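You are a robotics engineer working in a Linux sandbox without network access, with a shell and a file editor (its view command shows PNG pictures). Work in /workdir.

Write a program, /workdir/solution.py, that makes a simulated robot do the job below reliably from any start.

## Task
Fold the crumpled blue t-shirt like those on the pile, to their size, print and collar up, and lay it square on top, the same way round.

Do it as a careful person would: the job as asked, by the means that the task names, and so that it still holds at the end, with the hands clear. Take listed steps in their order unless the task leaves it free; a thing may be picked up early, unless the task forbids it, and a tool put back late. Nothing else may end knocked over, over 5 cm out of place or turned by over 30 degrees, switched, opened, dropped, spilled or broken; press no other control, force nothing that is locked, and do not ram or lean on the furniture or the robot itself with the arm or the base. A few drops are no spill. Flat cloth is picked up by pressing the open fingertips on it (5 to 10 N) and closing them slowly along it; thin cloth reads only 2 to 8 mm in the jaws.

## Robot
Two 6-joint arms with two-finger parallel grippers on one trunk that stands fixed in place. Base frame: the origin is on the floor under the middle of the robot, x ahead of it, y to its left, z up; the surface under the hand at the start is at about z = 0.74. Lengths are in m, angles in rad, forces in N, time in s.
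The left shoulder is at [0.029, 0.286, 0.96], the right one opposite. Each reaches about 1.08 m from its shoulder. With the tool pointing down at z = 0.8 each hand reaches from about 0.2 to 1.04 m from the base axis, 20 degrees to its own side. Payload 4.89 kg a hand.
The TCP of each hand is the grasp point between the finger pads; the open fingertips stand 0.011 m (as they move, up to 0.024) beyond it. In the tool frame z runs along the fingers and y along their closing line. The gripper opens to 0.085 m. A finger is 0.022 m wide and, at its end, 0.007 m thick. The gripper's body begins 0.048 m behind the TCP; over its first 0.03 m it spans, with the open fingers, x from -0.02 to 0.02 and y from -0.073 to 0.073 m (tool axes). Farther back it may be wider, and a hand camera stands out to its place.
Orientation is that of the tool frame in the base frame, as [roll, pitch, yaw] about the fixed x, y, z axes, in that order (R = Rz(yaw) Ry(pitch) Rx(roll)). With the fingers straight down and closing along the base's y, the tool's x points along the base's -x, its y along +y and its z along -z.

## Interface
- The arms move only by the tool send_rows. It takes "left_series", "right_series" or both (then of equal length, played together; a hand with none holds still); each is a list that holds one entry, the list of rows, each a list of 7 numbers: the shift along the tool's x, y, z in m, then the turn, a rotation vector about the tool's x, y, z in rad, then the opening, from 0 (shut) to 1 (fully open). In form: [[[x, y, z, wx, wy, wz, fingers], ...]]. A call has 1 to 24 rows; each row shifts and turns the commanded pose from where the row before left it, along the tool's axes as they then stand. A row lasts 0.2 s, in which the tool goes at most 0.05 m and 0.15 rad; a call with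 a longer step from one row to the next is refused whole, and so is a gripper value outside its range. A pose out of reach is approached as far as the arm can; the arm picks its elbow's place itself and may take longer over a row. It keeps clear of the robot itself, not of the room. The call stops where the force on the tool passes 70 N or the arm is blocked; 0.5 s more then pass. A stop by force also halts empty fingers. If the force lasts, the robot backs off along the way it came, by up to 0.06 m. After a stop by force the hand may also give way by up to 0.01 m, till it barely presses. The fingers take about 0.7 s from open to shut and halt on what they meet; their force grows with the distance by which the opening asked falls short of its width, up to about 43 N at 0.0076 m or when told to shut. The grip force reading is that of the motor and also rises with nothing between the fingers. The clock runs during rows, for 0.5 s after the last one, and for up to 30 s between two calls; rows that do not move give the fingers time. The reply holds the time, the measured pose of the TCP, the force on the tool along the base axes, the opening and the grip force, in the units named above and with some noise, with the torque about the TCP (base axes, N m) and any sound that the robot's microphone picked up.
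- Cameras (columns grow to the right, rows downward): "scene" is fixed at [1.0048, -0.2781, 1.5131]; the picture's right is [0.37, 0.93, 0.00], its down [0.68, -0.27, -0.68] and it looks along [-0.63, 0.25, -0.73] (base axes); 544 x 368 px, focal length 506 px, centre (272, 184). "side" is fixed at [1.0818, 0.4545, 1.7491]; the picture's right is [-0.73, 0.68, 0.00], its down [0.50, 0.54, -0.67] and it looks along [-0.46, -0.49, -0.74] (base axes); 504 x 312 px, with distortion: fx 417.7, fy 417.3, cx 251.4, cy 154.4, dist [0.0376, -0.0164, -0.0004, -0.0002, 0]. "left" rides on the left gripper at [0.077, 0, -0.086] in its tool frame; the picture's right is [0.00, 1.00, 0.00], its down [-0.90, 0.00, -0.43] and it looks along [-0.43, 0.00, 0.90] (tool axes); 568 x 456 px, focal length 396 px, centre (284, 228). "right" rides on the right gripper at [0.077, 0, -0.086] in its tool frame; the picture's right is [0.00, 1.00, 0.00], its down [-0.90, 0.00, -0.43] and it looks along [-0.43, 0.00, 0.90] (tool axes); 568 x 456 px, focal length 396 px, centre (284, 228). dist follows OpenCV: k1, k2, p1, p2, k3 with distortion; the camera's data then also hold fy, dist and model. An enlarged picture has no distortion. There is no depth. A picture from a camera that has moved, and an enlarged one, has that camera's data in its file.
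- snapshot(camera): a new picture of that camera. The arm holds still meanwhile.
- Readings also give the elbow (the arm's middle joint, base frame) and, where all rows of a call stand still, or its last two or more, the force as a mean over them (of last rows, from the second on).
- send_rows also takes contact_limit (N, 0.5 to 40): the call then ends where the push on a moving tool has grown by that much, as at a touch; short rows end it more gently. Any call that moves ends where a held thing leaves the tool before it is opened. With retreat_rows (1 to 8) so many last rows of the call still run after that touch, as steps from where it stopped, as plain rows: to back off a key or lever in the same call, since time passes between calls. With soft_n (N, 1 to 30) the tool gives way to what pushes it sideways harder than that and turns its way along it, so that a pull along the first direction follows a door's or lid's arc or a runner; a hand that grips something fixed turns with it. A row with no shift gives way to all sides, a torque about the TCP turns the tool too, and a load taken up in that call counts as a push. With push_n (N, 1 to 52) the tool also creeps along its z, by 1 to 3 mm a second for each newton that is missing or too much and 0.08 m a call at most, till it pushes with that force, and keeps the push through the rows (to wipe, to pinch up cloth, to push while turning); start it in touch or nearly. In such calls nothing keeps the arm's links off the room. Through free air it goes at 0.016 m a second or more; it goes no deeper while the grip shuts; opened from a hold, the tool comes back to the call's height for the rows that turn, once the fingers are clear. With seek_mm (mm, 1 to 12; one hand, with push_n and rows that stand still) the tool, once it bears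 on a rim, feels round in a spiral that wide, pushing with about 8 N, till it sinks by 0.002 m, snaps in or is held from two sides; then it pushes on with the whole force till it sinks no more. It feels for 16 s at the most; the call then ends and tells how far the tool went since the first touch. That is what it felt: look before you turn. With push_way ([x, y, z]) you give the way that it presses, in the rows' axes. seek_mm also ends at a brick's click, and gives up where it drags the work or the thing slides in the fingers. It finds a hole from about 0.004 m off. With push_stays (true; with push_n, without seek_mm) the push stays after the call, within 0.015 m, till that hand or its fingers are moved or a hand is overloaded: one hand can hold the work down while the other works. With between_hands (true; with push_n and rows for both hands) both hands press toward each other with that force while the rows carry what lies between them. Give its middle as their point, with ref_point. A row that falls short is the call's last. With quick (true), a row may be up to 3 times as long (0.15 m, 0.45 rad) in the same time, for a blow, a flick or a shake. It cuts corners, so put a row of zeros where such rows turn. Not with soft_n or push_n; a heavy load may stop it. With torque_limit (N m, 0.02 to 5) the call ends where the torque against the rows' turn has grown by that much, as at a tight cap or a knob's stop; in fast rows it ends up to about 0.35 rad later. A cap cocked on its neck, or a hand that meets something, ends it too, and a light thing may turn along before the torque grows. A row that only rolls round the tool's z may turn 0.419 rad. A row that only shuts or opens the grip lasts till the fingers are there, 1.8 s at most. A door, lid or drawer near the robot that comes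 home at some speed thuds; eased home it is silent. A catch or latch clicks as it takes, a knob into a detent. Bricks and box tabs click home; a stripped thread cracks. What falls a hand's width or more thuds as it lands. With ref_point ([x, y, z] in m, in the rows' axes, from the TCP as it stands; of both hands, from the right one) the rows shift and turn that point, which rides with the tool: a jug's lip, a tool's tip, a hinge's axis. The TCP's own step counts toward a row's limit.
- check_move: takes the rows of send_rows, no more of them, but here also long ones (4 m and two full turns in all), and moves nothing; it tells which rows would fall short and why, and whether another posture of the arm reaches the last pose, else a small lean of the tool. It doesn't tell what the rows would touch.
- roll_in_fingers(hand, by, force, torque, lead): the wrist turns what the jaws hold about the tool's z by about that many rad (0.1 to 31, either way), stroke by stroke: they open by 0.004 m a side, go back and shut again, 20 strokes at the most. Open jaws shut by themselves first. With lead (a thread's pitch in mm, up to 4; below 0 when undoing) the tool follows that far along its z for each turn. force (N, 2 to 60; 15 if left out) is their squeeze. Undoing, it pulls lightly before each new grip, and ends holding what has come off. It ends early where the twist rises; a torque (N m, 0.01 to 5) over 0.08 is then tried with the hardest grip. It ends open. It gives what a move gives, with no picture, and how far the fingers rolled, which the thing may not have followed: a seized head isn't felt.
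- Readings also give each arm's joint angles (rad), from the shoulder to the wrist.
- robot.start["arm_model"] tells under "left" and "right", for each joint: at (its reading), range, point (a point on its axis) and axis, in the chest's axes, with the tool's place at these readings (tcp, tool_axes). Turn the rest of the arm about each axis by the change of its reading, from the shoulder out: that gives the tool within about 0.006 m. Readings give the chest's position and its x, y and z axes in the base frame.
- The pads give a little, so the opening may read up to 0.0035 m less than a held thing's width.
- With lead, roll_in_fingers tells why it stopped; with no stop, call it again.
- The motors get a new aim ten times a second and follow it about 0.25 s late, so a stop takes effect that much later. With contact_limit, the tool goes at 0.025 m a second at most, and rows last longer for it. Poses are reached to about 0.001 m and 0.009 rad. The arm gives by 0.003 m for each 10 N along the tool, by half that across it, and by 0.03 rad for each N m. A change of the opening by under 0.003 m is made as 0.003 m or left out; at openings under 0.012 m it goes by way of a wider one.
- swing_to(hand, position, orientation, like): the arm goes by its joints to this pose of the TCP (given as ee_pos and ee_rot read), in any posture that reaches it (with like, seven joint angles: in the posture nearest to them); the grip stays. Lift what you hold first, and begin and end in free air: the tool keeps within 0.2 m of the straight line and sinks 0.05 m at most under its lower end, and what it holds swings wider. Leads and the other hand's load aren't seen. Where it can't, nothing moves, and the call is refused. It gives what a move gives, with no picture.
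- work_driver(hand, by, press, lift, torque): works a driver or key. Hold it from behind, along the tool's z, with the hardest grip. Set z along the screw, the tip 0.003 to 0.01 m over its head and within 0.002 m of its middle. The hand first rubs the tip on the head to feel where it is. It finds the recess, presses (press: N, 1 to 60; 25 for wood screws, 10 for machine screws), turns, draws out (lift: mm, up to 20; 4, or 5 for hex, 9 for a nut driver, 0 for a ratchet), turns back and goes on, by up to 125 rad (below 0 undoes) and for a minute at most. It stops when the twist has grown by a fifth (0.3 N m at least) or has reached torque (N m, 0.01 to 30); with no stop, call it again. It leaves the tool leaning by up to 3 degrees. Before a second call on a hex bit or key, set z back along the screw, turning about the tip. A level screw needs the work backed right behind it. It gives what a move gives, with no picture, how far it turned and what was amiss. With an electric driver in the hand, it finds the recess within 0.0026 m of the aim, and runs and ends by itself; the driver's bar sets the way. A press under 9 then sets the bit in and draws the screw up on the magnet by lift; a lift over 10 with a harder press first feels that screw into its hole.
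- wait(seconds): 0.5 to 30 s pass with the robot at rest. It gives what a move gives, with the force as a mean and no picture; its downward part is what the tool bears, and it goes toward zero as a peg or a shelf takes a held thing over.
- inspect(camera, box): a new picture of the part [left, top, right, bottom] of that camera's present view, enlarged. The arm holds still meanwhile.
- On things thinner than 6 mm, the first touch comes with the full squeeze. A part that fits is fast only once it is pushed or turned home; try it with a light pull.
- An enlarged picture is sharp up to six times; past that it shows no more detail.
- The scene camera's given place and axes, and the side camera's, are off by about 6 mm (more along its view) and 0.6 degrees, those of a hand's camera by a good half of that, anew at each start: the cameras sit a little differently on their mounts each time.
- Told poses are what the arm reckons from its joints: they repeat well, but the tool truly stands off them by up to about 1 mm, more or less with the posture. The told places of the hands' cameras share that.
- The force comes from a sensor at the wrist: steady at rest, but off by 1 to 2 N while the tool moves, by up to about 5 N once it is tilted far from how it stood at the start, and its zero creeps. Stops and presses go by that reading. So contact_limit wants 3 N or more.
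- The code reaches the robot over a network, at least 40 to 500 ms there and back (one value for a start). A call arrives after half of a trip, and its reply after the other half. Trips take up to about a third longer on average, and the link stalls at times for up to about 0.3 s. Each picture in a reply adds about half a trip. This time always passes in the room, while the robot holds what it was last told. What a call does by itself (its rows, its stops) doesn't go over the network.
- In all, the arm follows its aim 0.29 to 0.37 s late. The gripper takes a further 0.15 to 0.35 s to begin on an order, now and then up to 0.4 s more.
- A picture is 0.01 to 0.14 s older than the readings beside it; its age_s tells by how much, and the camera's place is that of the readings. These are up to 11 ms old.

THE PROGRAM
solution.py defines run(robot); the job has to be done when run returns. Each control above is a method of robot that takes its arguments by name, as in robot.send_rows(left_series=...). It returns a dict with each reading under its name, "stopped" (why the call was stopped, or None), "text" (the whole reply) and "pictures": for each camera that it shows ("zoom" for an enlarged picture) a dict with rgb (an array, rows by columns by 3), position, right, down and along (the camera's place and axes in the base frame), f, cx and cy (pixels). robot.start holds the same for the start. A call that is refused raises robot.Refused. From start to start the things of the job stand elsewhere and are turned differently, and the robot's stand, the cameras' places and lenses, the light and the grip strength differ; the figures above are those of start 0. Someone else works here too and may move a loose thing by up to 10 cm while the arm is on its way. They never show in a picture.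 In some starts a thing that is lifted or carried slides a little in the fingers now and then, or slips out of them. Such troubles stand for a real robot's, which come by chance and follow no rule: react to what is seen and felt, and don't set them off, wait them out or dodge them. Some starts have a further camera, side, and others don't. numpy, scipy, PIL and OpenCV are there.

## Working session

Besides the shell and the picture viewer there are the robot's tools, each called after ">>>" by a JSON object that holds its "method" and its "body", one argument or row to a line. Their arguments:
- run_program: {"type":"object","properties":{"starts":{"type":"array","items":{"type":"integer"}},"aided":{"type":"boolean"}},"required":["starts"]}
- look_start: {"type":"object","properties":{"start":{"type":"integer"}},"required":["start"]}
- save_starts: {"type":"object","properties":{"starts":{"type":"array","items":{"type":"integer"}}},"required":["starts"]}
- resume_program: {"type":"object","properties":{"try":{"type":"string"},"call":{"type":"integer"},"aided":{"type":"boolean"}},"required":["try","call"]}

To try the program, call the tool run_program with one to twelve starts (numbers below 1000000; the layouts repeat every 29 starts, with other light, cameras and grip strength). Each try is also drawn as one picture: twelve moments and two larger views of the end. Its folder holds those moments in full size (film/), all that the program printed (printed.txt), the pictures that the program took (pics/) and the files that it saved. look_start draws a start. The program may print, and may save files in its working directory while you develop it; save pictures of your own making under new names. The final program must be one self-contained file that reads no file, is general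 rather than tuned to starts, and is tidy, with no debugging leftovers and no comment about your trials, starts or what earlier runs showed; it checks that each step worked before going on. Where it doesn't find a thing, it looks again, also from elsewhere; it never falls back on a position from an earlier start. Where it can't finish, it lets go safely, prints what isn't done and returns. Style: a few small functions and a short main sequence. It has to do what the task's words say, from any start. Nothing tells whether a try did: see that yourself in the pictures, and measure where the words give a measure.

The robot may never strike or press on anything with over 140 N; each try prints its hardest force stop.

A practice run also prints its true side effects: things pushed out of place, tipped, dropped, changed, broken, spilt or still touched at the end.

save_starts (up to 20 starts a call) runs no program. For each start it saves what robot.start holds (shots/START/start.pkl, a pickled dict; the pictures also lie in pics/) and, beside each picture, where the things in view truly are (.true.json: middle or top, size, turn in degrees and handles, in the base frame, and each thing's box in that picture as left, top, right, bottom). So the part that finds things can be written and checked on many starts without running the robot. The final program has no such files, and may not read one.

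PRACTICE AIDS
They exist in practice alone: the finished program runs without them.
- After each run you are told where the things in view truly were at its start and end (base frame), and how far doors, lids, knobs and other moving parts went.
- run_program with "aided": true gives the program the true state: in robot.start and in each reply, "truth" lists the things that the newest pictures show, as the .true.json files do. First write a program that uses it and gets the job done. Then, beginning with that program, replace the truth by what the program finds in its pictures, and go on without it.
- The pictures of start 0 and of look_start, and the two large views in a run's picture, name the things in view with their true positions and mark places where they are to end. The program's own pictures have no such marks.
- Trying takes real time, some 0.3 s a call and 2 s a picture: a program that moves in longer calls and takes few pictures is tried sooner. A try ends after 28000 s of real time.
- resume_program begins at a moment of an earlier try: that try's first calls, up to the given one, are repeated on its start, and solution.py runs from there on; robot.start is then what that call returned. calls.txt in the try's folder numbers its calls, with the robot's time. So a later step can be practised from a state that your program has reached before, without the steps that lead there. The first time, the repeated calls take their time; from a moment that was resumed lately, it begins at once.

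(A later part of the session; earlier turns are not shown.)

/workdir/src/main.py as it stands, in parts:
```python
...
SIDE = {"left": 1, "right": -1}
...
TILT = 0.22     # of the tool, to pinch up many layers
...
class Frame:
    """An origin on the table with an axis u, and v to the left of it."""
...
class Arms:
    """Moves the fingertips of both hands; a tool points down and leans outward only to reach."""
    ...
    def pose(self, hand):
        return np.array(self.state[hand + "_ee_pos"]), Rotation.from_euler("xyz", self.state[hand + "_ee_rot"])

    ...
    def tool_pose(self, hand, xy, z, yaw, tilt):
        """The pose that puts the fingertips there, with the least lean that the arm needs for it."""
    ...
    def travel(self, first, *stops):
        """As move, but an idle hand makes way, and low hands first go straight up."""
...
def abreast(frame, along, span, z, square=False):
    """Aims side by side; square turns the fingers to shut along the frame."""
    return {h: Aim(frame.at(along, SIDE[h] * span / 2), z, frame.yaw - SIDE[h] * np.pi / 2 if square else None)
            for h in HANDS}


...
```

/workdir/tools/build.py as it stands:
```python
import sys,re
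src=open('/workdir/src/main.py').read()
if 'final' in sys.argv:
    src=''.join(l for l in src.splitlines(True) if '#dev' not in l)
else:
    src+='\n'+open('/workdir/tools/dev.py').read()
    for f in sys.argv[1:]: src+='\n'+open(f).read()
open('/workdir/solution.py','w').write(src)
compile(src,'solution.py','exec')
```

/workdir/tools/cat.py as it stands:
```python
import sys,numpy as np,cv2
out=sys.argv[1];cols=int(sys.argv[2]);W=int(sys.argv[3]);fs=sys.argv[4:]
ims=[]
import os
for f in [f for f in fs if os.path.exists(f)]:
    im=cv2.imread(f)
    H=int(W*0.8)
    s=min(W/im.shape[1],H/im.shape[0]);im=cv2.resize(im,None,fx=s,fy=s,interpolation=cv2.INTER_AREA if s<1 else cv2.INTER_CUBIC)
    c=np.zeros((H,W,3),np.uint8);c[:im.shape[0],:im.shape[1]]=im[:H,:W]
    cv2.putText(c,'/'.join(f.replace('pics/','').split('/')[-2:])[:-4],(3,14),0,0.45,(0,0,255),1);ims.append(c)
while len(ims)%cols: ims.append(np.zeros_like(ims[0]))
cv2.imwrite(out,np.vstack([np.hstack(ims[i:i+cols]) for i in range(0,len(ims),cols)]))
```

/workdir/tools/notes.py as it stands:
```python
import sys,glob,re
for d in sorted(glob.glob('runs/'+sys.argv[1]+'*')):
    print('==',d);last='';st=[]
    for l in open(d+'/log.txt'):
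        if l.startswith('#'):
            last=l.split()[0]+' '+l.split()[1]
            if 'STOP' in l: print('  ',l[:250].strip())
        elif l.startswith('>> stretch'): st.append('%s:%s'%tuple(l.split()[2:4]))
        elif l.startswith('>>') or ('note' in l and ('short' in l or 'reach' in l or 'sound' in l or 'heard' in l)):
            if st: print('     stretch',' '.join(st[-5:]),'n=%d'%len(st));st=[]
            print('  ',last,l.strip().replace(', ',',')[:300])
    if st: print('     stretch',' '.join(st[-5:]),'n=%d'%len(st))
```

>>> {"method": "run_program", "body": {
  "starts": [38,39,41,42,43,44,45,46,47,49,50,52]
}}

```text
start 38: the program ran to its end; ended at 271 s after 113 calls; force stops 0; side effects: none; picture: runs/033_start38/film.png
truly, at the start (base frame, m): blue t-shirt middle [0.648, -0.204, 0.766], its own corners (two of the hem, then the upper outer ends) [[0.599, -0.238, 0.746], [0.615, -0.186, 0.742], [0.665, -0.235, 0.741], [0.617, -0.061, 0.747]], the middle of its top edge [0.68, -0.158, 0.742], 21% lying open; folded blue t-shirt middle [0.725, -0.483, 0.771], turned -62.0 degrees; folded blue t-shirt middle [0.728, -0.49, 0.75], turned -65.0 degrees
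truly, at the end (base frame, m): blue t-shirt middle [0.706, -0.487, 0.796], its own corners (two of the hem, then the upper outer ends) [[0.785, -0.421, 0.789], [0.821, -0.497, 0.797], [0.743, -0.472, 0.802], [0.693, -0.45, 0.789]], the middle of its top edge [0.808, -0.44, 0.783], 28% lying open

start 39: the program ran to its end; ended at 238 s after 101 calls; force stops 0; side effects: none; picture: runs/033_start39/film.png
truly, at the start (base frame, m): blue t-shirt middle [0.573, 0.104, 0.766], its own corners (two of the hem, then the upper outer ends) [[0.514, 0.098, 0.746], [0.553, 0.135, 0.742], [0.573, 0.069, 0.741], [0.614, 0.244, 0.747]], the middle of its top edge [0.623, 0.129, 0.742], 21% lying open; folded blue t-shirt middle [0.675, -0.277, 0.771], turned -60.0 degrees; folded blue t-shirt middle [0.677, -0.285, 0.75], turned -63.0 degrees
truly, at the end (base frame, m): blue t-shirt middle [0.672, -0.286, 0.795], its own corners (two of the hem, then the upper outer ends) [[0.772, -0.212, 0.793], [0.824, -0.293, 0.78], [0.7, -0.292, 0.786], [0.597, -0.252, 0.799]], the middle of its top edge [0.767, -0.232, 0.8], 29% lying open

start 41: the program ran to its end; ended at 223 s after 103 calls; force stops 0; side effects: none; picture: runs/033_start41/film.png
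truly, at the start (base frame, m): blue t-shirt middle [0.528, 0.049, 0.766], its own corners (two of the hem, then the upper outer ends) [[0.47, 0.035, 0.746], [0.504, 0.077, 0.742], [0.533, 0.015, 0.741], [0.55, 0.194, 0.747]], the middle of its top edge [0.574, 0.081, 0.742], 20% lying open; folded blue t-shirt middle [0.544, -0.306, 0.771], turned -78.0 degrees; folded blue t-shirt middle [0.546, -0.307, 0.75], turned -81.0 degrees
truly, at the end (base frame, m): blue t-shirt middle [0.536, -0.311, 0.793], its own corners (two of the hem, then the upper outer ends) [[0.671, -0.252, 0.793], [0.684, -0.37, 0.796], [0.528, -0.311, 0.787], [0.46, -0.231, 0.79]], the middle of its top edge [0.641, -0.297, 0.791], 31% lying open

start 42: the program ran to its end; ended at 233 s after 102 calls; force stops 0; side effects: none; picture: runs/033_start42/film.png
truly, at the start (base frame, m): blue t-shirt middle [0.546, 0.04, 0.766], its own corners (two of the hem, then the upper outer ends) [[0.5, 0.001, 0.746], [0.511, 0.054, 0.742], [0.565, 0.011, 0.741], [0.501, 0.179, 0.747]], the middle of its top edge [0.573, 0.088, 0.742], 20% lying open; folded blue t-shirt middle [0.548, -0.422, 0.771], turned -107.0 degrees; folded blue t-shirt middle [0.544, -0.43, 0.75], turned -110.0 degrees
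truly, at the end (base frame, m): blue t-shirt middle [0.542, -0.417, 0.795], its own corners (two of the hem, then the upper outer ends) [[0.658, -0.427, 0.785], [0.642, -0.52, 0.79], [0.542, -0.44, 0.79], [0.553, -0.328, 0.79]], the middle of its top edge [0.651, -0.453, 0.789], 28% lying open

start 43: the program ran to its end; ended at 308 s after 136 calls; force stops 0; side effects: none; picture: runs/033_start43/film.png
truly, at the start (base frame, m): blue t-shirt middle [0.649, 0.317, 0.766], its own corners (two of the hem, then the upper outer ends) [[0.589, 0.319, 0.746], [0.633, 0.35, 0.742], [0.644, 0.282, 0.741], [0.709, 0.45, 0.747]], the middle of its top edge [0.702, 0.335, 0.742], 20% lying open; folded blue t-shirt middle [0.67, -0.111, 0.771], turned -71.0 degrees; folded blue t-shirt middle [0.672, -0.114, 0.75], turned -73.0 degrees
truly, at the end (base frame, m): blue t-shirt middle [0.666, -0.12, 0.794], its own corners (two of the hem, then the upper outer ends) [[0.769, -0.014, 0.796], [0.809, -0.146, 0.789], [0.627, -0.166, 0.786], [0.609, -0.035, 0.791]], the middle of its top edge [0.781, -0.089, 0.789], 30% lying open
the shirt lies too near the pile

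start 44: the program ran to its end; ended at 315 s after 147 calls; force stops 0; side effects: none; picture: runs/033_start44/film.png
truly, at the start (base frame, m): blue t-shirt middle [0.556, 0.119, 0.766], its own corners (two of the hem, then the upper outer ends) [[0.5, 0.098, 0.746], [0.529, 0.144, 0.742], [0.564, 0.085, 0.741], [0.562, 0.265, 0.747]], the middle of its top edge [0.598, 0.155, 0.742], 21% lying open; folded blue t-shirt middle [0.557, -0.24, 0.771], turned -117.0 degrees; folded blue t-shirt middle [0.551, -0.242, 0.75], turned -120.0 degrees
truly, at the end (base frame, m): blue t-shirt middle [0.468, 0.173, 0.746], its own corners (two of the hem, then the upper outer ends) [[0.587, 0.141, 0.75], [0.384, -0.108, 0.742], [0.655, 0.05, 0.752], [0.382, 0.42, 0.761]], the middle of its top edge [0.57, 0.313, 0.742], 58% lying open
the fingers missed the cloth
the fingers missed the cloth
the left hand fell short
the hem does not show
not done: the shirt does not lie neatly folded on the pile

start 45: the program ran to its end; ended at 244 s after 119 calls; force stops 0; side effects: none; picture: runs/033_start45/film.png
truly, at the start (base frame, m): blue t-shirt middle [0.464, -0.023, 0.766], its own corners (two of the hem, then the upper outer ends) [[0.415, -0.056, 0.746], [0.431, -0.005, 0.742], [0.48, -0.054, 0.741], [0.434, 0.12, 0.747]], the middle of its top edge [0.496, 0.023, 0.742], 20% lying open; folded blue t-shirt middle [0.53, -0.34, 0.771], turned -92.0 degrees; folded blue t-shirt middle [0.527, -0.351, 0.75], turned -95.0 degrees
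truly, at the end (base frame, m): blue t-shirt middle [0.522, -0.343, 0.794], its own corners (two of the hem, then the upper outer ends) [[0.637, -0.309, 0.786], [0.651, -0.405, 0.785], [0.503, -0.408, 0.79], [0.517, -0.284, 0.79]], the middle of its top edge [0.637, -0.341, 0.797], 28% lying open
the fingers missed the cloth

start 46: the program ran to its end; ended at 336 s after 166 calls; force stops 0; side effects: none; picture: runs/033_start46/film.png
truly, at the start (base frame, m): blue t-shirt middle [0.419, -0.06, 0.766], its own corners (two of the hem, then the upper outer ends) [[0.361, -0.075, 0.746], [0.393, -0.032, 0.742], [0.424, -0.094, 0.741], [0.437, 0.085, 0.747]], the middle of its top edge [0.464, -0.027, 0.742], 20% lying open; folded blue t-shirt middle [0.443, -0.481, 0.771], turned -63.0 degrees; folded blue t-shirt middle [0.446, -0.488, 0.75], turned -65.0 degrees
truly, at the end (base frame, m): blue t-shirt middle [0.442, 0.019, 0.749], its own corners (two of the hem, then the upper outer ends) [[0.594, -0.072, 0.742], [0.402, -0.289, 0.75], [0.626, 0.019, 0.743], [0.383, 0.271, 0.745]], the middle of its top edge [0.408, 0.196, 0.764], 47% lying open; folded blue t-shirt middle [0.443, -0.481, 0.771], turned -63.0 degrees; folded blue t-shirt middle [0.446, -0.488, 0.75], turned -65.0 degrees
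the left hand fell short
the hem does not show
not done: the shirt does not lie neatly folded on the pile

start 47: the program ran to its end; ended at 286 s after 114 calls; force stops 0; side effects: none; picture: runs/033_start47/film.png
truly, at the start (base frame, m): blue t-shirt middle [0.661, -0.042, 0.766], its own corners (two of the hem, then the upper outer ends) [[0.604, -0.057, 0.746], [0.637, -0.014, 0.742], [0.666, -0.076, 0.741], [0.681, 0.103, 0.747]], the middle of its top edge [0.707, -0.009, 0.742], 20% lying open; folded blue t-shirt middle [0.61, -0.28, 0.771], turned -96.0 degrees; folded blue t-shirt middle [0.607, -0.293, 0.75], turned -99.0 degrees
truly, at the end (base frame, m): blue t-shirt middle [0.6, -0.279, 0.794], its own corners (two of the hem, then the upper outer ends) [[0.726, -0.27, 0.795], [0.722, -0.346, 0.792], [0.611, -0.28, 0.786], [0.584, -0.208, 0.794]], the middle of its top edge [0.713, -0.289, 0.799], 28% lying open

start 49: the program ran to its end; ended at 255 s after 114 calls; force stops 0; side effects: none; picture: runs/033_start49/film.png
truly, at the start (base frame, m): blue t-shirt middle [0.637, 0.047, 0.766], its own corners (two of the hem, then the upper outer ends) [[0.578, 0.04, 0.746], [0.616, 0.078, 0.742], [0.637, 0.012, 0.741], [0.677, 0.188, 0.747]], the middle of its top edge [0.687, 0.073, 0.742], 20% lying open; folded blue t-shirt middle [0.657, -0.275, 0.771], turned -91.0 degrees; folded blue t-shirt middle [0.655, -0.285, 0.75], turned -94.0 degrees
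truly, at the end (base frame, m): blue t-shirt middle [0.657, -0.277, 0.794], its own corners (two of the hem, then the upper outer ends) [[0.782, -0.252, 0.791], [0.787, -0.337, 0.795], [0.696, -0.313, 0.786], [0.591, -0.258, 0.786]], the middle of its top edge [0.767, -0.265, 0.794], 29% lying open

start 50: the program ran to its end; ended at 256 s after 119 calls; force stops 0; side effects: none; picture: runs/033_start50/film.png
truly, at the start (base frame, m): blue t-shirt middle [0.462, -0.048, 0.766], its own corners (two of the hem, then the upper outer ends) [[0.406, -0.069, 0.746], [0.435, -0.023, 0.742], [0.471, -0.082, 0.741], [0.467, 0.098, 0.747]], the middle of its top edge [0.504, -0.011, 0.742], 21% lying open; folded blue t-shirt middle [0.443, -0.344, 0.771], turned -89.0 degrees; folded blue t-shirt middle [0.441, -0.352, 0.75], turned -92.0 degrees
truly, at the end (base frame, m): blue t-shirt middle [0.442, -0.346, 0.794], its own corners (two of the hem, then the upper outer ends) [[0.562, -0.299, 0.792], [0.565, -0.391, 0.787], [0.448, -0.398, 0.79], [0.403, -0.258, 0.791]], the middle of its top edge [0.555, -0.342, 0.794], 28% lying open
the fingers missed the cloth

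start 52: the program ran to its end; ended at 256 s after 117 calls; force stops 0; side effects: none; picture: runs/033_start52/film.png
truly, at the start (base frame, m): blue t-shirt middle [0.631, -0.016, 0.766], its own corners (two of the hem, then the upper outer ends) [[0.571, -0.018, 0.746], [0.612, 0.016, 0.742], [0.628, -0.051, 0.741], [0.681, 0.121, 0.747]], the middle of its top edge [0.682, 0.006, 0.742], 20% lying open; folded blue t-shirt middle [0.739, -0.418, 0.771], turned -79.0 degrees; folded blue t-shirt middle [0.741, -0.42, 0.75], turned -81.0 degrees
truly, at the end (base frame, m): blue t-shirt middle [0.715, -0.419, 0.793], its own corners (two of the hem, then the upper outer ends) [[0.832, -0.36, 0.794], [0.869, -0.463, 0.774], [0.727, -0.447, 0.786], [0.66, -0.323, 0.795]], the middle of its top edge [0.812, -0.404, 0.793], 29% lying open
```

```bash
cd /workdir; python tools/notes.py 033 | grep -v 'gaps\|stretch\|hem?\|cuffs\|neck\|body\|aim\|flat at' | sed 's/t=None >> //' | cut -c1-200; python tools/cat.py view/a.png 6 300 $(for d in runs/033_*; do ls $d/*strip* 2>/dev/null | tail -1; ls $d/*packet* 2>/dev/null | tail -1;  ls $d/*final* 2>/dev/null | tail -1; done)
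```

```text
== runs/033_start38
    >> layout 30333 {'snap': 0,'tug': 0.035}
   #7 pile [0.718,-0.49] 26.565 0.238 0.206 0.777 [-0.035,0.007]
   #7 site [0.71,0.0] -0.0 0.942 0.019999999552965164
   #46 misfit 0.0 0.0 False
   #61 hem out 0.057
   #75 hem out 0.082
   #82 strip 0.475 0.206 0.212 0.197 1.581
   #91 pile [0.718,-0.49] 26.565 0.238 0.207 0.776 [-0.034,0.007]
   #93 packet 0.235 0.211 0.215 0.937
   #93 neat [-0.001,-0.001] [0.004,0.004] 0.897 56.62 [-0.033,0.002]
   #93 stand [0.0,0.03]
   #99 pile [0.7,-0.467] 28.775 0.238 0.208 0.777 [-0.035,0.004]
   #101 packet 0.235 0.211 0.215 0.939
   #101 neat [-0.002,-0.002] [0.004,0.004] 0.897 56.42 [-0.033,0.002]
   #109 neat [0.002,0.008] [0.011,0.014] 0.88 56.82 [-0.021,0.006]
   #113 neat [0.006,0.001] [0.013,0.016] 0.873 57.12 [-0.027,0.01]
== runs/033_start39
    >> layout 36069 {'snap': 0,'tug': 0.035}
   #7 pile [0.666,-0.284] 28.439 0.238 0.207 0.776 [-0.034,0.006]
   #7 site [0.61,0.15] 0.0 0.923 0.019999999552965164
   #44 misfit 0.0 0.0 False
   #59 hem out 0.06
   #73 hem out 0.081
   #80 strip 0.472 0.212 0.235 0.203 -4.864
   #80 GATE the sides are not folded straight
   #89 pile [0.666,-0.284] 28.109 0.238 0.208 0.775 [-0.035,0.006]
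   #91 packet 0.233 0.205 0.22 0.96
   #91 neat [-0.002,-0.002] [0.007,0.005] 0.76 43.22 [-0.045,-0.006]
   #91 GATE the shirt is not folded neatly
   #91 stand [0.0,0.0]
   #93 packet 0.234 0.205 0.22 0.96
   #93 neat [-0.002,-0.002] [0.007,0.005] 0.758 43.1 [-0.047,-0.006]
   #93 GATE the shirt is not folded neatly
   #101 neat [0.002,0.021] [0.008,0.012] 0.872 53.3 [-0.028,-0.006]
   #101 GATE the shirt does not lie square on the pile
== runs/033_start41
    >> layout 35339 {'snap': 0,'tug': 0.035}
   #7 pile [0.535,-0.305] 9.694 0.239 0.208 0.775 [-0.036,0.005]
   #7 site [0.61,0.13] 0.0 0.913 0.057999998331069946
   #46 misfit 0.0 0.0 False
   #61 hem out 0.058
   #75 hem out 0.095
   #82 strip 0.465 0.212 0.219 0.199 0.36
   #91 pile [0.535,-0.305] 9.758 0.238 0.209 0.776 [-0.035,0.005]
   #93 packet 0.242 0.215 0.222 0.899
   #93 neat [0.002,0.002] [0.005,0.008] 0.739 43.8 [-0.053,-0.006]
   #93 GATE the shirt is not folded neatly
   #93 stand [0.0,0.0]
   #95 packet 0.24 0.215 0.222 0.905
   #95 neat [0.001,0.001] [0.006,0.007] 0.741 43.64 [-0.052,-0.006]
   #95 GATE the shirt is not folded neatly
   #103 neat [0.003,0.026] [0.01,0.017] 0.803 49.72 [-0.043,-0.008]
   #103 GATE the shirt does not lie square on the pile
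== runs/033_start42
    >> layout 33133 {'snap': 0,'tug': 0.035}
   #7 pile [0.537,-0.415] -17.895 0.238 0.207 0.779 [-0.034,0.006]
   #7 site [0.6,0.06] 0.0 0.869 0.05999999865889549
   #44 misfit 0.0 0.0 False
   #59 hem out 0.059
   #73 hem out 0.072
   #80 strip 0.481 0.207 0.223 0.202 -2.831
   #90 pile [0.537,-0.414] -19.406 0.237 0.208 0.779 [-0.035,0.005]
   #92 packet 0.24 0.212 0.219 0.927
   #92 neat [0.001,0.001] [0.004,0.007] 0.861 54.18 [-0.039,-0.001]
   #92 stand [0.0,0.0]
   #94 packet 0.24 0.212 0.219 0.927
   #94 neat [0.001,0.001] [0.004,0.007] 0.863 54.1 [-0.039,-0.001]
   #102 neat [0.001,0.013] [0.017,0.007] 0.894 58.82 [-0.023,0.004]
== runs/033_start43
    >> layout 37291 {'snap': 0,'tug': 0.035}
   #7 pile [0.665,-0.11] 16.906 0.239 0.21 0.774 [-0.036,0.005]
   #7 site [0.67,0.27] -0.0 1.042 0.020999999716877937
   #31 SETBACK the shirt lies too near the pile
   #42 site [0.67,0.27] -0.0 1.042 0.020999999716877937
   #80 misfit 0.0 0.0 False
   #95 hem out 0.065
   #109 hem out 0.068
   #116 strip 0.473 0.21 0.221 0.203 -3.969
   #125 pile [0.665,-0.11] 17.19 0.239 0.208 0.774 [-0.036,0.005]
   #127 packet 0.237 0.217 0.229 0.914
   #127 neat [-0.001,-0.001] [0.009,0.011] 0.665 42.24 [-0.038,0.002]
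   #127 GATE the shirt is not folded neatly
   #127 stand [0.0,0.0]
   #129 packet 0.237 0.217 0.23 0.916
   #129 neat [-0.001,-0.001] [0.01,0.011] 0.668 42.36 [-0.037,0.003]
   #129 GATE the shirt is not folded neatly
   #136 neat [0.003,0.014] [0.011,0.024] 0.84 50.3 [-0.021,-0.006]
   #136 GATE the shirt does not lie square on the pile
== runs/033_start44
    >> layout 35090 {'snap': 0,'tug': 0.02}
   #7 pile [0.547,-0.239] -27.961 0.238 0.208 0.778 [-0.036,0.007]
   #7 site [0.57,0.17] 0.0 0.902 0.026000000536441803
   #46 misfit 0.0 0.0 False
   #61 hem out 0.065
   #75 hem out 0.079
   #82 strip 0.482 0.2 0.207 0.194 -1.305
   #85 t=180.3 >> MISS
   #87 strip 0.483 0.201 0.207 0.192 -1.021
   #90 t=194.5 >> MISS
   #92 strip 0.48 0.2 0.206 0.191 -0.257
   #93 t=203.2 >> SETBACK the left hand fell short
   #104 pile [0.546,-0.239] -26.565 0.237 0.205 0.779 [-0.034,0.009]
   #104 site [0.57,0.17] -0.0 0.902 0.023000000044703484
   #143 SETBACK the hem does not show
== runs/033_start45
    >> layout 30907 {'snap': 0,'tug': 0.035}
   #7 pile [0.52,-0.342] -1.431 0.24 0.206 0.777 [-0.035,0.01]
   #7 site [0.59,0.1] 0.0 0.88 0.057999998331069946
   #57 misfit 0.0 0.0 False
   #72 hem out 0.061
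   #86 hem out 0.082
   #93 strip 0.475 0.198 0.209 0.191 -2.049
   #96 t=187.1 >> MISS
   #98 strip 0.464 0.199 0.209 0.19 -1.897
   #107 pile [0.52,-0.342] -1.431 0.24 0.207 0.776 [-0.035,0.01]
   #109 packet 0.241 0.202 0.209 0.93
   #109 neat [0.0,0.0] [0.001,0.002] 0.922 59.6 [-0.034,0.008]
   #109 stand [0.0,0.0]
   #111 packet 0.241 0.202 0.209 0.929
   #111 neat [0.0,0.0] [0.001,0.002] 0.918 59.68 [-0.034,0.008]
   #119 neat [0.003,0.016] [0.005,0.004] 0.91 58.76 [-0.026,0.005]
== runs/033_start46
    >> layout 28934 {'snap': 0,'tug': 0.02}
   #7 pile [0.431,-0.489] 25.84 0.239 0.208 0.777 [-0.035,0.006]
   #7 site [0.59,0.0] -0.0 0.832 0.06400000303983688
   #54 misfit 0.0 0.0 False
   #69 hem out 0.05
   #83 hem out 0.084
   #90 strip 0.478 0.204 0.226 0.198 0.119
   #100 pile [0.43,-0.49] 26.565 0.239 0.207 0.778 [-0.035,0.007]
   #102 packet 0.243 0.214 0.226 0.928
   #102 neat [0.002,0.002] [0.012,0.007] 0.916 58.62 [-0.042,0.01]
   #102 GATE the shirt is not folded neatly
   #102 stand [0.0,0.0]
   #104 packet 0.243 0.214 0.226 0.928
   #104 neat [0.002,0.002] [0.012,0.007] 0.916 58.34 [-0.042,0.01]
   #104 GATE the shirt is not folded neatly
   #109 t=222.6 note left hand out of reach,approached as far as the arm can: row 12 (row 12: the arm would meet the other arm; short by 0.016 m and 0.0 rad)
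   #114 t=235.4 >> SETBACK the left hand fell short
   #125 pile [0.43,-0.49] 26.216 0.238 0.207 0.779 [-0.035,0.006]
   #125 site [0.58,0.0] -0.0 0.823 0.0560000017285347
   #162 SETBACK the hem does not show
== runs/033_start47
    >> layout 33428 {'snap': 0,'tug': 0.02}
   #7 pile [0.599,-0.282] -6.816 0.236 0.206 0.778 [-0.035,0.006]
   #7 site [0.66,0.14] 0.486 0.962 0.019999999552965164
   #56 misfit 0.0 0.0 False
   #71 hem out 0.062
   #85 hem out 0.055
   #92 strip 0.482 0.2 0.207 0.194 0.581
   #102 pile [0.6,-0.283] -7.333 0.238 0.207 0.776 [-0.035,0.006]
   #104 packet 0.232 0.208 0.212 0.954
   #104 neat [-0.003,-0.003] [0.002,0.004] 0.891 54.7 [-0.039,0.011]
   #104 stand [0.0,0.0]
   #106 packet 0.233 0.208 0.213 0.946
   #106 neat [-0.002,-0.002] [0.002,0.003] 0.881 54.6 [-0.039,0.011]
   #114 neat [0.001,0.014] [0.005,0.015] 0.908 58.5 [-0.028,0.011]
== runs/033_start49
    >> layout 30035 {'snap': 0,'tug': 0.035}
   #7 pile [0.65,-0.284] -2.987 0.239 0.206 0.771 [-0.036,0.007]
   #7 site [0.67,0.13] 0.0 0.964 0.026000000536441803
   #56 misfit 0.0 0.0 False
   #71 hem out 0.06
   #85 hem out 0.04
   #87 t=190.5 >> catch 3.8
   #92 strip 0.473 0.209 0.215 0.197 1.162
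   #102 pile [0.65,-0.286] -0.0 0.239 0.206 0.768 [-0.034,0.01]
   #104 packet 0.225 0.205 0.213 0.937
   #104 neat [-0.007,-0.007] [0.004,0.003] 0.753 48.5 [-0.032,-0.003]
   #104 stand [0.0,0.0]
   #106 packet 0.225 0.205 0.213 0.937
   #106 neat [-0.007,-0.007] [0.004,0.003] 0.748 48.36 [-0.032,-0.003]
   #114 neat [0.002,0.025] [0.017,0.011] 0.852 50.5 [-0.019,-0.0]
   #114 GATE the shirt does not lie square on the pile
== runs/033_start50
    >> layout 29022 {'snap': 0,'tug': 0.02}
   #7 pile [0.433,-0.345] -0.0 0.237 0.205 0.768 [-0.034,0.007]
   #7 site [0.58,0.09] 0.0 0.866 0.05400000140070915
   #56 misfit 0.0 0.0 False
   #71 hem out 0.069
   #85 hem out 0.065
   #92 strip 0.49 0.201 0.216 0.197 -2.313
   #95 t=197.8 >> MISS
   #97 strip 0.492 0.199 0.217 0.196 -3.531
   #107 pile [0.434,-0.344] -0.0 0.239 0.207 0.766 [-0.034,0.007]
   #109 packet 0.236 0.202 0.209 0.932
   #109 neat [-0.001,-0.001] [0.0,0.002] 0.874 51.14 [-0.031,-0.003]
   #109 stand [0.0,0.0]
   #111 packet 0.238 0.202 0.209 0.922
   #111 neat [-0.0,-0.0] [0.0,0.002] 0.873 51.1 [-0.032,-0.003]
   #119 neat [0.002,0.019] [0.003,0.01] 0.863 55.02 [-0.021,-0.004]
== runs/033_start52
    >> layout 32539 {'snap': 0,'tug': 0.035}
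   #7 pile [0.735,-0.415] 9.462 0.242 0.209 0.773 [-0.036,0.006]
   #7 site [0.72,0.0] -0.0 0.951 0.02800000086426735
   #46 misfit 0.0 0.0 False
   #61 hem out 0.064
   #75 hem out 0.089
   #82 strip 0.474 0.215 0.222 0.203 -3.904
   #91 pile [0.732,-0.419] 9.218 0.24 0.209 0.775 [-0.036,0.005]
   #93 packet 0.244 0.213 0.222 0.915
   #93 neat [0.002,0.002] [0.006,0.007] 0.817 51.46 [-0.046,-0.012]
   #93 GATE the shirt is not folded neatly
   #93 stand [-0.02,0.03]
   #101 pile [0.704,-0.393] 11.749 0.235 0.21 0.774 [-0.039,0.007]
   #103 packet 0.244 0.213 0.223 0.913
   #103 neat [0.005,0.005] [0.006,0.007] 0.824 51.38 [-0.046,-0.012]
   #103 GATE the shirt is not folded neatly
   #111 neat [0.003,0.024] [0.007,0.011] 0.861 54.3 [-0.034,-0.012]
   #111 GATE the shirt does not lie square on the pile
   #117 neat [0.019,0.0] [0.018,0.009] 0.864 54.26 [-0.053,-0.003]
```

View /workdir/view/a.png

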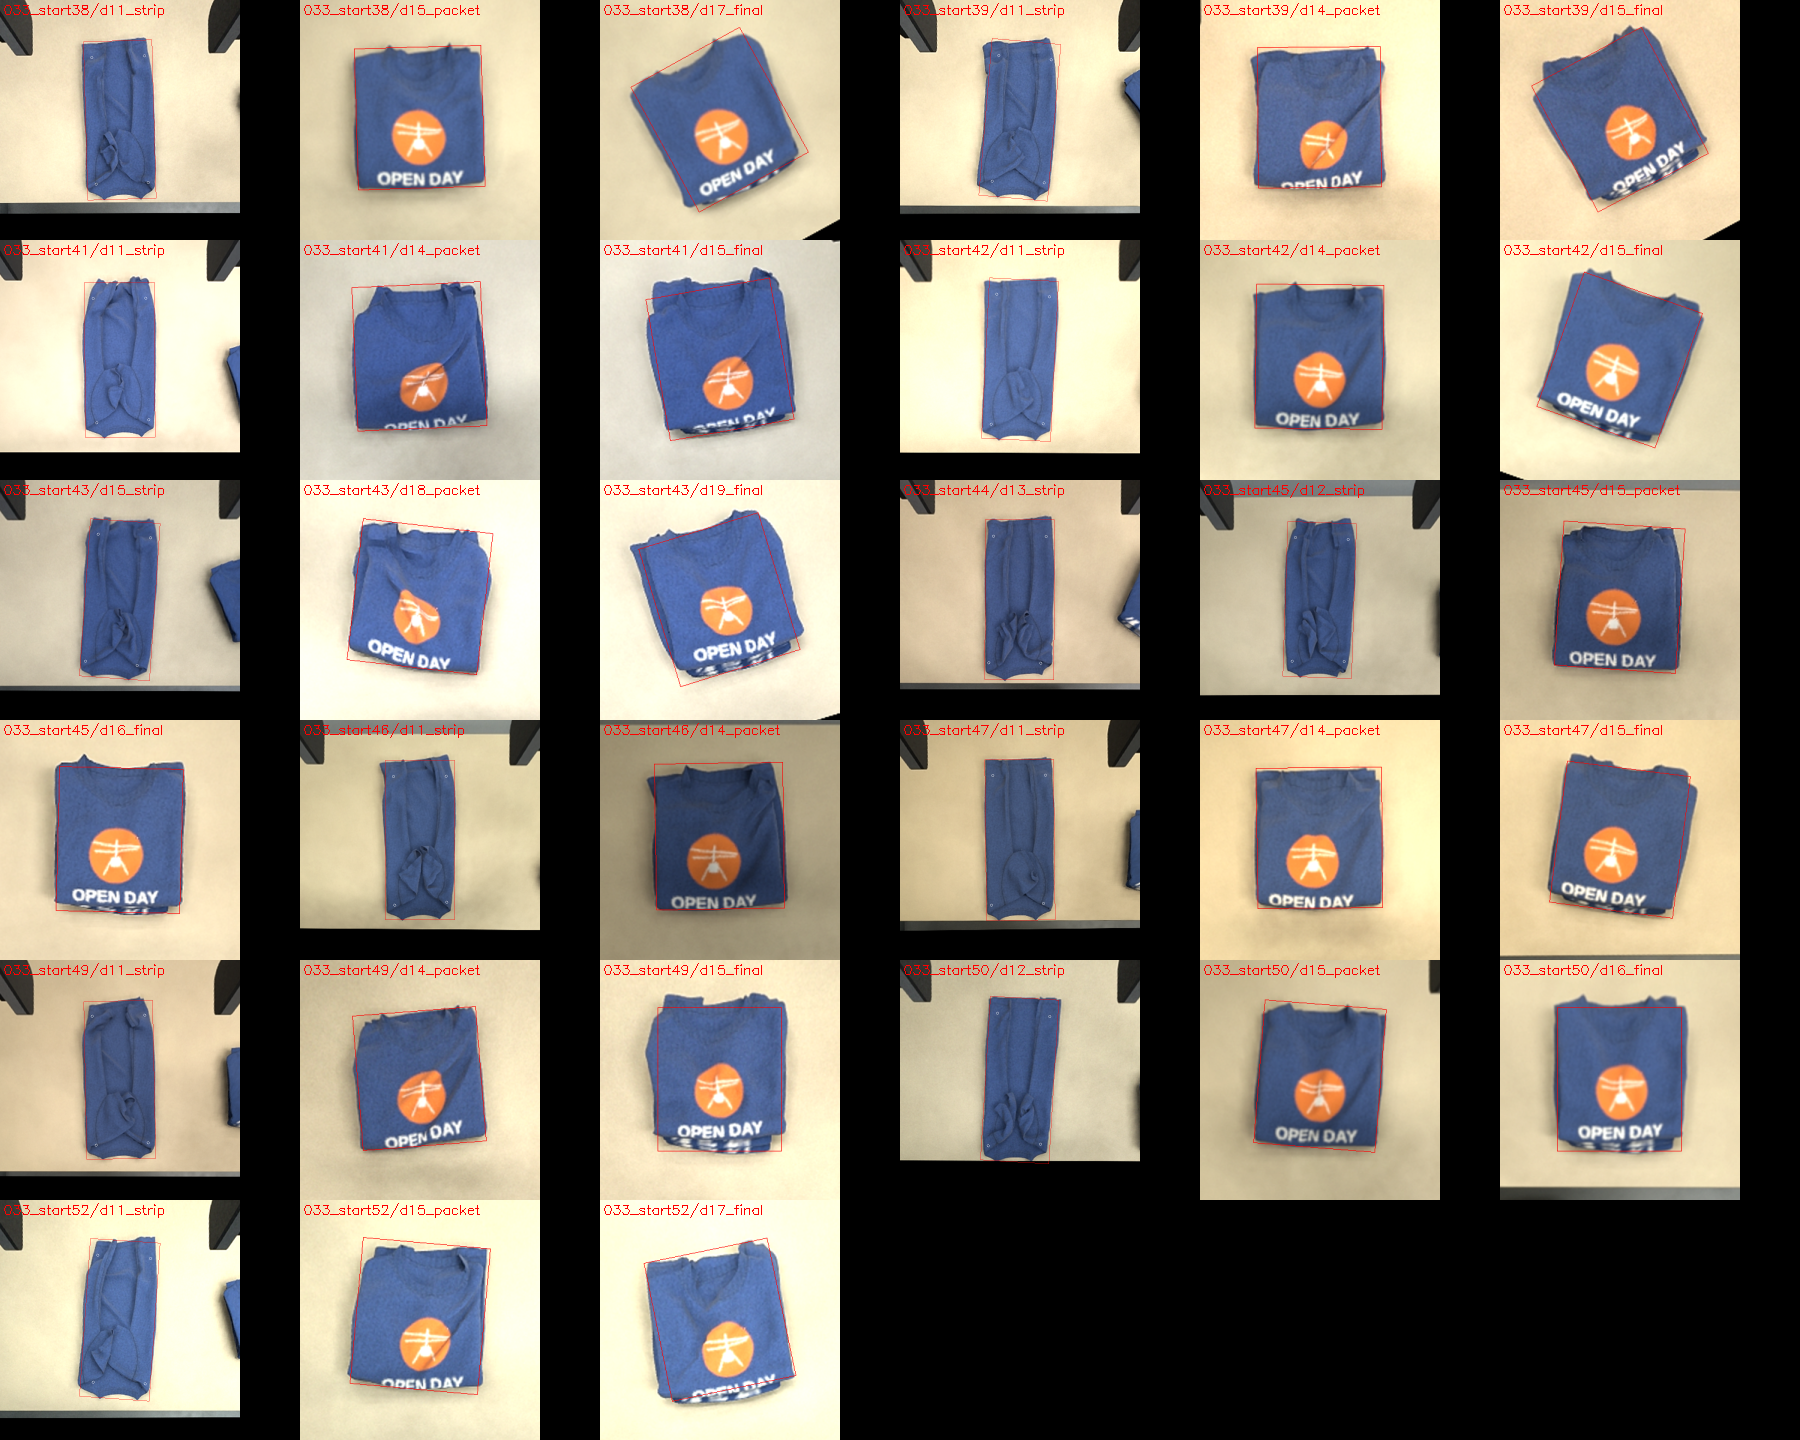

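```bash
cd /workdir && grep -A14 '^#82 ' runs/033_start44/log.txt | cut -c1-330; sed -n '/^#8[3-9] /,/^#9[5-9] /p' runs/033_start44/log.txt | cut -c1-330 | tail -22; echo; sed -n '/^#105 /,/^#120 /p' runs/033_start46/log.txt | cut -c1-330; python tools/cat.py view/a.png 6 300 $(ls runs/033_start44/d* | tail -n +13) $(ls runs/033_start46/d* | tail -n +15) runs/033_start43/d0[2-5]*
```

```text
#82 t=None real=1/658 snapshot  {'camera': 'left'}  
      note taken
>> body 0.2 0.482 -0.646 -1.964
>> neck -0.003 0.11 -0.003
>> strip 0.482 0.2 0.207 0.194 -1.305
#83 t=175.1 real=5/663 send_rows [16]   L [0.3335, 0.2619, 0.7979] F[-1.4, 0.6, 0.4] gap 0.048 0.0 | R [0.3328, 0.1046, 0.7772] F[0.6, -0.2, -0.8] gap 0.0484 0.1
      note left hand out of reach, approached as far as the arm can: row 16 (row 16: the arm would meet the robot's body; short by 0.02 m and 0.0 rad)
#84 t=178.2 real=21/684 send_rows [7] {'push_n': 7}  L [0.3598, 0.2611, 0.7879] F[-1.1, 0.1, 0.3] gap 0.0 15.9 | R [0.3615, 0.1044, 0.7675] F[0.2, -0.4, 4.9] gap 0.0047 12.3
>> gaps [0.0, 4.7]
#85 t=180.3 real=15/699 send_rows [1]   L [0.3598, 0.261, 0.7879] F[-1.2, 0.1, 0.3] gap 0.048 0.1 | R [0.3615, 0.1046, 0.7675] F[0.5, -0.6, -0.9] gap 0.048 0.1
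>> MISS
#86 t=184.6 real=11/710 send_rows [17]   L [0.4195, 0.17, 1.2941] F[-0.7, 0.4, -0.5] gap 0.085 0.2 | R [0.4488, -0.4098, 1.0732] F[0.4, 0.1, -0.5] gap 0.048 0.0
#87 t=None real=1/711 snapshot  {'camera': 'left'}  
      note taken
>> body 0.201 0.483 -0.282 -1.76
#87 t=None real=1/711 snapshot  {'camera': 'left'}  
      note taken
>> body 0.201 0.483 -0.282 -1.76
>> neck -0.007 0.107 -0.018
>> strip 0.483 0.201 0.207 0.192 -1.021
#88 t=189.9 real=8/719 send_rows [16]   L [0.3306, 0.2543, 0.7917] F[-1.0, 0.2, 0.2] gap 0.0476 0.1 | R [0.3518, 0.0973, 0.7743] F[0.7, -0.7, -0.4] gap 0.048 0.1
      note left hand out of reach, approached as far as the arm can: row 16 (row 16: the arm would meet the robot's body; short by 0.015 m and 0.0 rad)
#89 t=192.7 real=22/741 send_rows [7] {'push_n': 7}  L [0.3578, 0.2535, 0.7809] F[-0.9, -0.1, -0.2] gap 0.0 15.7 | R [0.3784, 0.0971, 0.7669] F[0.2, -0.5, 1.0] gap 0.0039 20.0
>> gaps [0.0, 3.9]
#90 t=194.5 real=14/755 send_rows [1]   L [0.3577, 0.2535, 0.7809] F[-0.7, -0.1, -0.3] gap 0.0484 0.1 | R [0.3784, 0.097, 0.7662] F[1.3, -0.5, 0.7] gap 0.048 0.1
>> MISS
#91 t=198.7 real=13/768 send_rows [16]   L [0.4192, 0.1699, 1.2948] F[0.1, 0.3, 0.1] gap 0.085 0.2 | R [0.4475, -0.4095, 1.0745] F[0.3, -0.3, -0.3] gap 0.0476 0.1
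#92 t=None real=2/770 snapshot  {'camera': 'left'}  
      note taken
>> body 0.2 0.48 0.686 -1.2
>> neck 0.014 0.065 -0.018
>> strip 0.48 0.2 0.206 0.191 -0.257
#93 t=203.2 real=4/774 send_rows [16]   L [0.3385, 0.2735, 0.8037] F[-0.7, 0.6, 0.8] gap 0.0476 0.0 | R [0.3414, 0.1149, 0.7977] F[0.8, -0.5, -0.6] gap 0.0476 0.0
      note left hand out of reach, approached as far as the arm can: row 15 (row 15: the arm would meet the robot's body; short by 0.003 m and 0.0 rad)
>> SETBACK the left hand fell short
#94 t=207.6 real=4/779 send_rows [18]   L [0.4493, 0.5012, 1.124] F[-0.6, 0.2, 0.1] gap 0.0476 0.0
#95 t=212.2 real=3/782 send_rows [19]   R [0.4496, -0.4992, 1.1257] F[0.1, -0.6, -0.2] gap 0.0476 0.1

#105 t=209.9 real=7/908 send_rows [18]   L [0.5883, 0.0916, 0.778] F[0.1, 0.2, 0.0] gap 0.0525 0.1 | R [0.5928, -0.079, 0.7775] F[0.2, 0.5, 0.4] gap 0.0525 0.0
#106 t=212.0 real=22/929 send_rows [7] {'push_n': 7}  L [0.6185, 0.0908, 0.7714] F[-1.6, -2.0, 10.5] gap 0.008 32.9 | R [0.6223, -0.0779, 0.7728] F[-2.5, 0.3, 8.3] gap 0.0061 32.8
>> gaps [8.0, 6.1]
#107 t=217.6 real=90/1020 send_rows [24]   L [0.5649, -0.2401, 1.0583] F[0.4, -0.3, 0.3] gap 0.0077 32.9 | R [0.6247, -0.3966, 1.0628] F[0.1, 0.3, -0.4] gap 0.0051 32.7
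#108 t=219.5 real=21/1041 send_rows [6]   L [0.5151, -0.347, 1.0598] F[0.1, -0.1, 0.4] gap 0.0077 32.3 | R [0.5961, -0.5031, 1.063] F[-0.9, 0.9, -0.3] gap 0.0051 33.1
#109 t=222.6 real=26/1067 send_rows [15]   L [0.3637, -0.4271, 0.8992] F[0.2, -0.3, 0.2] gap 0.0077 32.5 | R [0.4299, -0.585, 0.8872] F[0.4, 0.6, -0.3] gap 0.0051 32.8
      note left hand out of reach, approached as far as the arm can: row 12 (row 12: the arm would meet the other arm; short by 0.016 m and 0.0 rad)
#110 t=224.2 real=13/1080 send_rows [1]   R [0.4299, -0.5849, 0.8872] F[0.6, 0.3, -0.2] gap 0.04 0.0
#111 t=226.4 real=18/1098 send_rows [7]   L [0.3948, -0.3597, 1.1667] F[-0.4, -0.1, 0.0] gap 0.0077 32.9
#112 t=231.9 real=33/1131 send_rows [24]   L [0.5915, -0.0014, 1.1005] F[0.3, 0.6, 0.2] gap 0.007 33.2 | R [0.4501, -0.5803, 1.0733] F[-0.1, -0.1, 0.0] gap 0.04 0.0
#113 t=233.9 real=14/1145 send_rows [6]   L [0.5925, -0.0017, 0.8438] F[-0.3, 0.0, 0.7] gap 0.007 32.8 | R [0.4501, -0.5803, 1.0733] F[0.2, -0.3, 0.0] gap 0.04 0.0
#114 t=235.4 real=8/1153 send_rows [1]   L [0.5924, -0.0016, 0.8436] F[0.0, 0.0, 1.0] gap 0.0403 0.0 | R [0.4501, -0.5803, 1.0733] F[0.2, -0.5, -0.2] gap 0.04 0.0
>> SETBACK the left hand fell short
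#115 t=236.9 real=7/1160 send_rows [4]   R [0.4496, -0.5003, 1.1246] F[0.7, -0.1, 0.1] gap 0.04 0.0
#116 t=240.7 real=11/1171 send_rows [15]   L [0.4475, 0.4992, 1.1229] F[0.2, 0.6, -0.7] gap 0.0403 0.1
#117 t=241.9 real=1/1172 send_rows [2]   R [0.4501, -0.5002, 1.1233] F[-0.4, -0.5, 0.0] gap 0.04 0.1
#118 t=243.0 real=1/1172 send_rows [2]   L [0.4505, 0.5006, 1.1242] F[-0.2, 0.4, 0.0] gap 0.0403 0.0
#119 t=245.4 real=2/1174 send_rows [8]   L [0.4193, 0.2992, 1.3634] F[-0.6, -0.3, 0.1] gap 0.0851 0.0 | R [0.4195, -0.2995, 1.3633] F[-0.5, -0.7, -0.6] gap 0.0851 0.1
#120 t=None real=1/1175 snapshot  {'camera': 'left'}  
```

View /workdir/view/a.png

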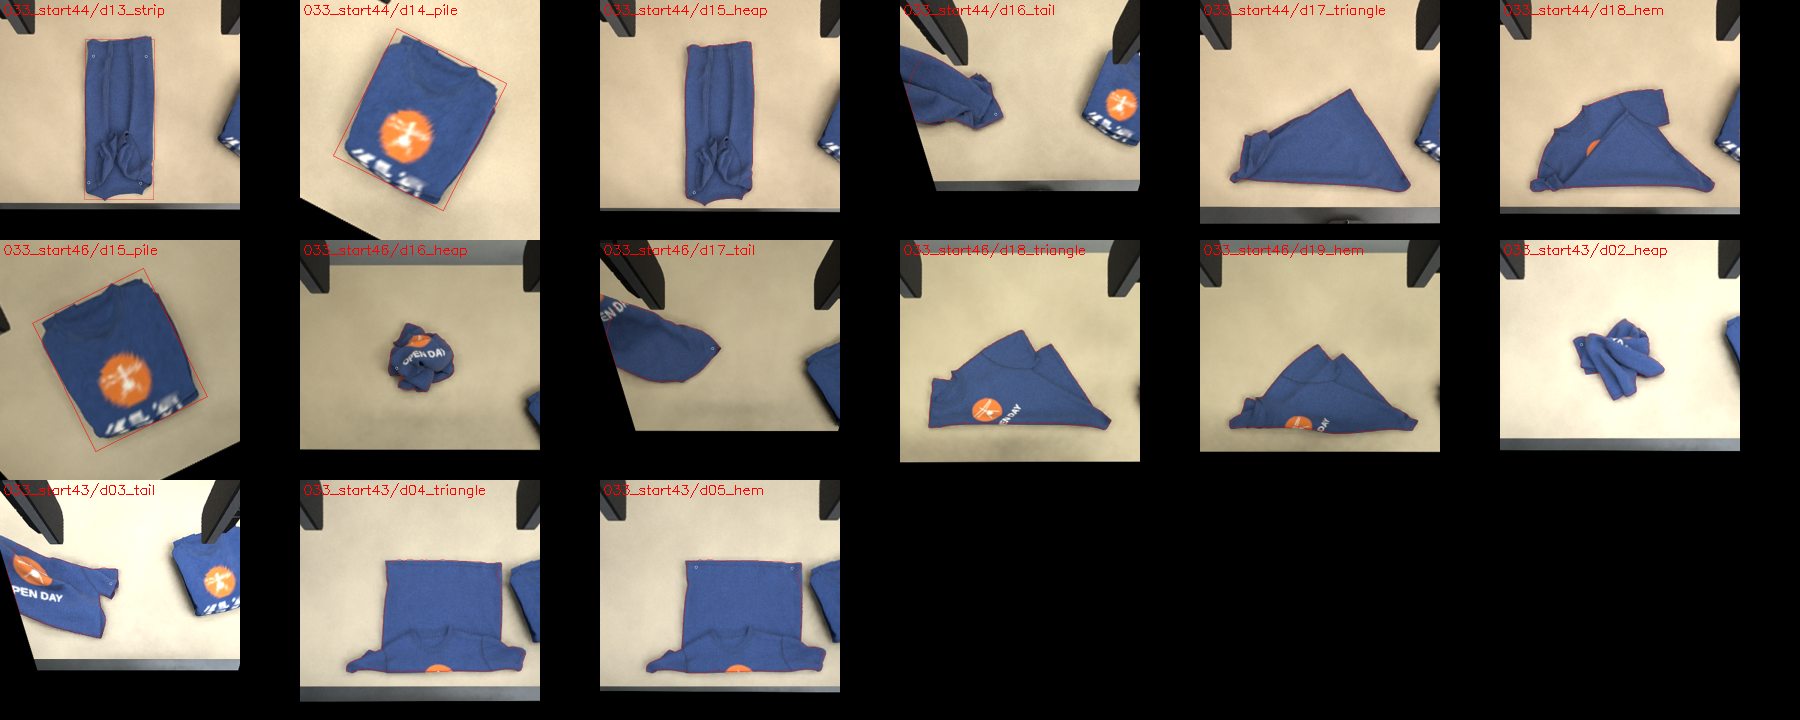

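```bash
cd /workdir && grep -h 'out of reach' runs/033*/log.txt | cut -c1-160 | sort | uniq -c | sort -rn | head; for d in runs/033_*; do echo $d $(grep -m1 '>> site' $d/log.txt | cut -d' ' -f3-5) $(grep -m1 'flat at' $d/log.txt); done; cat > src/x_check.py <<'E'
def run(robot):
    arms=Arms(robot)
    def check(stop):
        rows={}
        for h,a in stop.items():
            p,r=arms.pose(h); q,s=arms.tool_pose(h,a.xy,a.z,a.yaw,a.tilt)
            rows[h+'_series']=[[[float(v) for v in [*r.inv().apply(q-p),*(r.inv()*s).as_rotvec(),0.0]]]]
        try: return robot.check_move(**rows)['text']
        except robot.Refused as e: return 'REFUSED '+str(e)
    f=open('check.txt','w')
    pile=Frame((0.6,-0.3),np.array([1.,0]))
    arms.travel(abreast(pile,0,0.165,0.95,True))
    for yaw in (-28,0,15,28):
        for x in (0.42,0.48,0.56,0.66):
            for y in (-0.62,-0.55,-0.48,-0.41,-0.34,-0.25):
                pile=Frame((x,y),np.array([np.cos(np.radians(yaw)),np.sin(np.radians(yaw))]))
                print('lay',yaw,x,y,check(abreast(pile,-0.1,0.165,0.805,True)).replace('\n',' / ')[:400],file=f,flush=True)
    site=Frame((0.5,0.1),np.array([1.,0]))
    arms.travel(abreast(site,0,0.156,0.95,True))
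    for x in (0.30,0.33,0.36,0.39):
        for y in (-0.1,0.0,0.1,0.2,0.3):
            site=Frame((x,y),np.array([1.,0]))
            stop={h:a._replace(tilt=SIDE[h]*TILT*sg) for h,a in abreast(site,0,0.156,0.75,True).items()} if (sg:=1) else 0
            if arms.tool_pose('left',stop['left'].xy,0.75,stop['left'].yaw,stop['left'].tilt)[1].apply([0,0,1])[0]<0:
                stop={h:a._replace(tilt=-a.tilt) for h,a in stop.items()}
            print('near',x,y,check(stop).replace('\n',' / ')[:400],file=f,flush=True)
E
python tools/build.py src/x_check.py
```

```text
      1       note left hand out of reach, approached as far as the arm can: row 16 (row 16: the arm would meet the robot's body; short by 0.02 m and 0.0 rad)
      1       note left hand out of reach, approached as far as the arm can: row 16 (row 16: the arm would meet the robot's body; short by 0.015 m and 0.0 rad)
      1       note left hand out of reach, approached as far as the arm can: row 15 (row 15: the arm would meet the robot's body; short by 0.003 m and 0.0 rad)
      1       note left hand out of reach, approached as far as the arm can: row 12 (row 12: the arm would meet the other arm; short by 0.016 m and 0.0 rad)
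runs/033_start38 [0.71, 0.0] -0.0 >> flat at [0.931, 0.18] [0.933, -0.164]
runs/033_start39 [0.61, 0.15] 0.0 >> flat at [0.84, 0.326] [0.829, -0.018]
runs/033_start41 [0.61, 0.13] 0.0 >> flat at [0.83, 0.299] [0.837, -0.045]
runs/033_start42 [0.6, 0.06] 0.0 >> flat at [0.824, 0.235] [0.82, -0.109]
runs/033_start43 [0.67, 0.27] -0.0 >> flat at [0.899, 0.451] [0.897, 0.107]
runs/033_start44 [0.57, 0.17] 0.0 >> flat at [0.798, 0.348] [0.788, 0.004]
runs/033_start45 [0.59, 0.1] 0.0 >> flat at [0.824, 0.274] [0.811, -0.069]
runs/033_start46 [0.59, 0.0] -0.0 >> flat at [0.823, 0.176] [0.817, -0.168]
runs/033_start47 [0.66, 0.14] 0.486 >> flat at [0.878, 0.317] [0.885, -0.027]
runs/033_start49 [0.67, 0.13] 0.0 >> flat at [0.903, 0.306] [0.9, -0.038]
runs/033_start50 [0.58, 0.09] 0.0 >> flat at [0.813, 0.26] [0.801, -0.083]
runs/033_start52 [0.72, 0.0] -0.0 >> flat at [0.958, 0.167] [0.945, -0.177]
```

>>> {"method": "run_program", "body": {
  "starts": [46]
}}

```text
start 46: the program ran to its end; ended at 12 s after 118 calls; force stops 0; side effects: none; picture: runs/034_start46/film.png
truly, at the start (base frame, m): blue t-shirt middle [0.419, -0.06, 0.766], its own corners (two of the hem, then the upper outer ends) [[0.361, -0.075, 0.746], [0.393, -0.032, 0.742], [0.424, -0.094, 0.741], [0.437, 0.085, 0.747]], the middle of its top edge [0.464, -0.027, 0.742], 20% lying open; folded blue t-shirt middle [0.443, -0.481, 0.771], turned -63.0 degrees; folded blue t-shirt middle [0.446, -0.488, 0.75], turned -65.0 degrees
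truly, at the end (base frame, m): blue t-shirt middle [0.419, -0.06, 0.766], its own corners (two of the hem, then the upper outer ends) [[0.361, -0.075, 0.746], [0.393, -0.032, 0.742], [0.424, -0.094, 0.741], [0.437, 0.085, 0.747]], the middle of its top edge [0.464, -0.027, 0.742], 20% lying open
```

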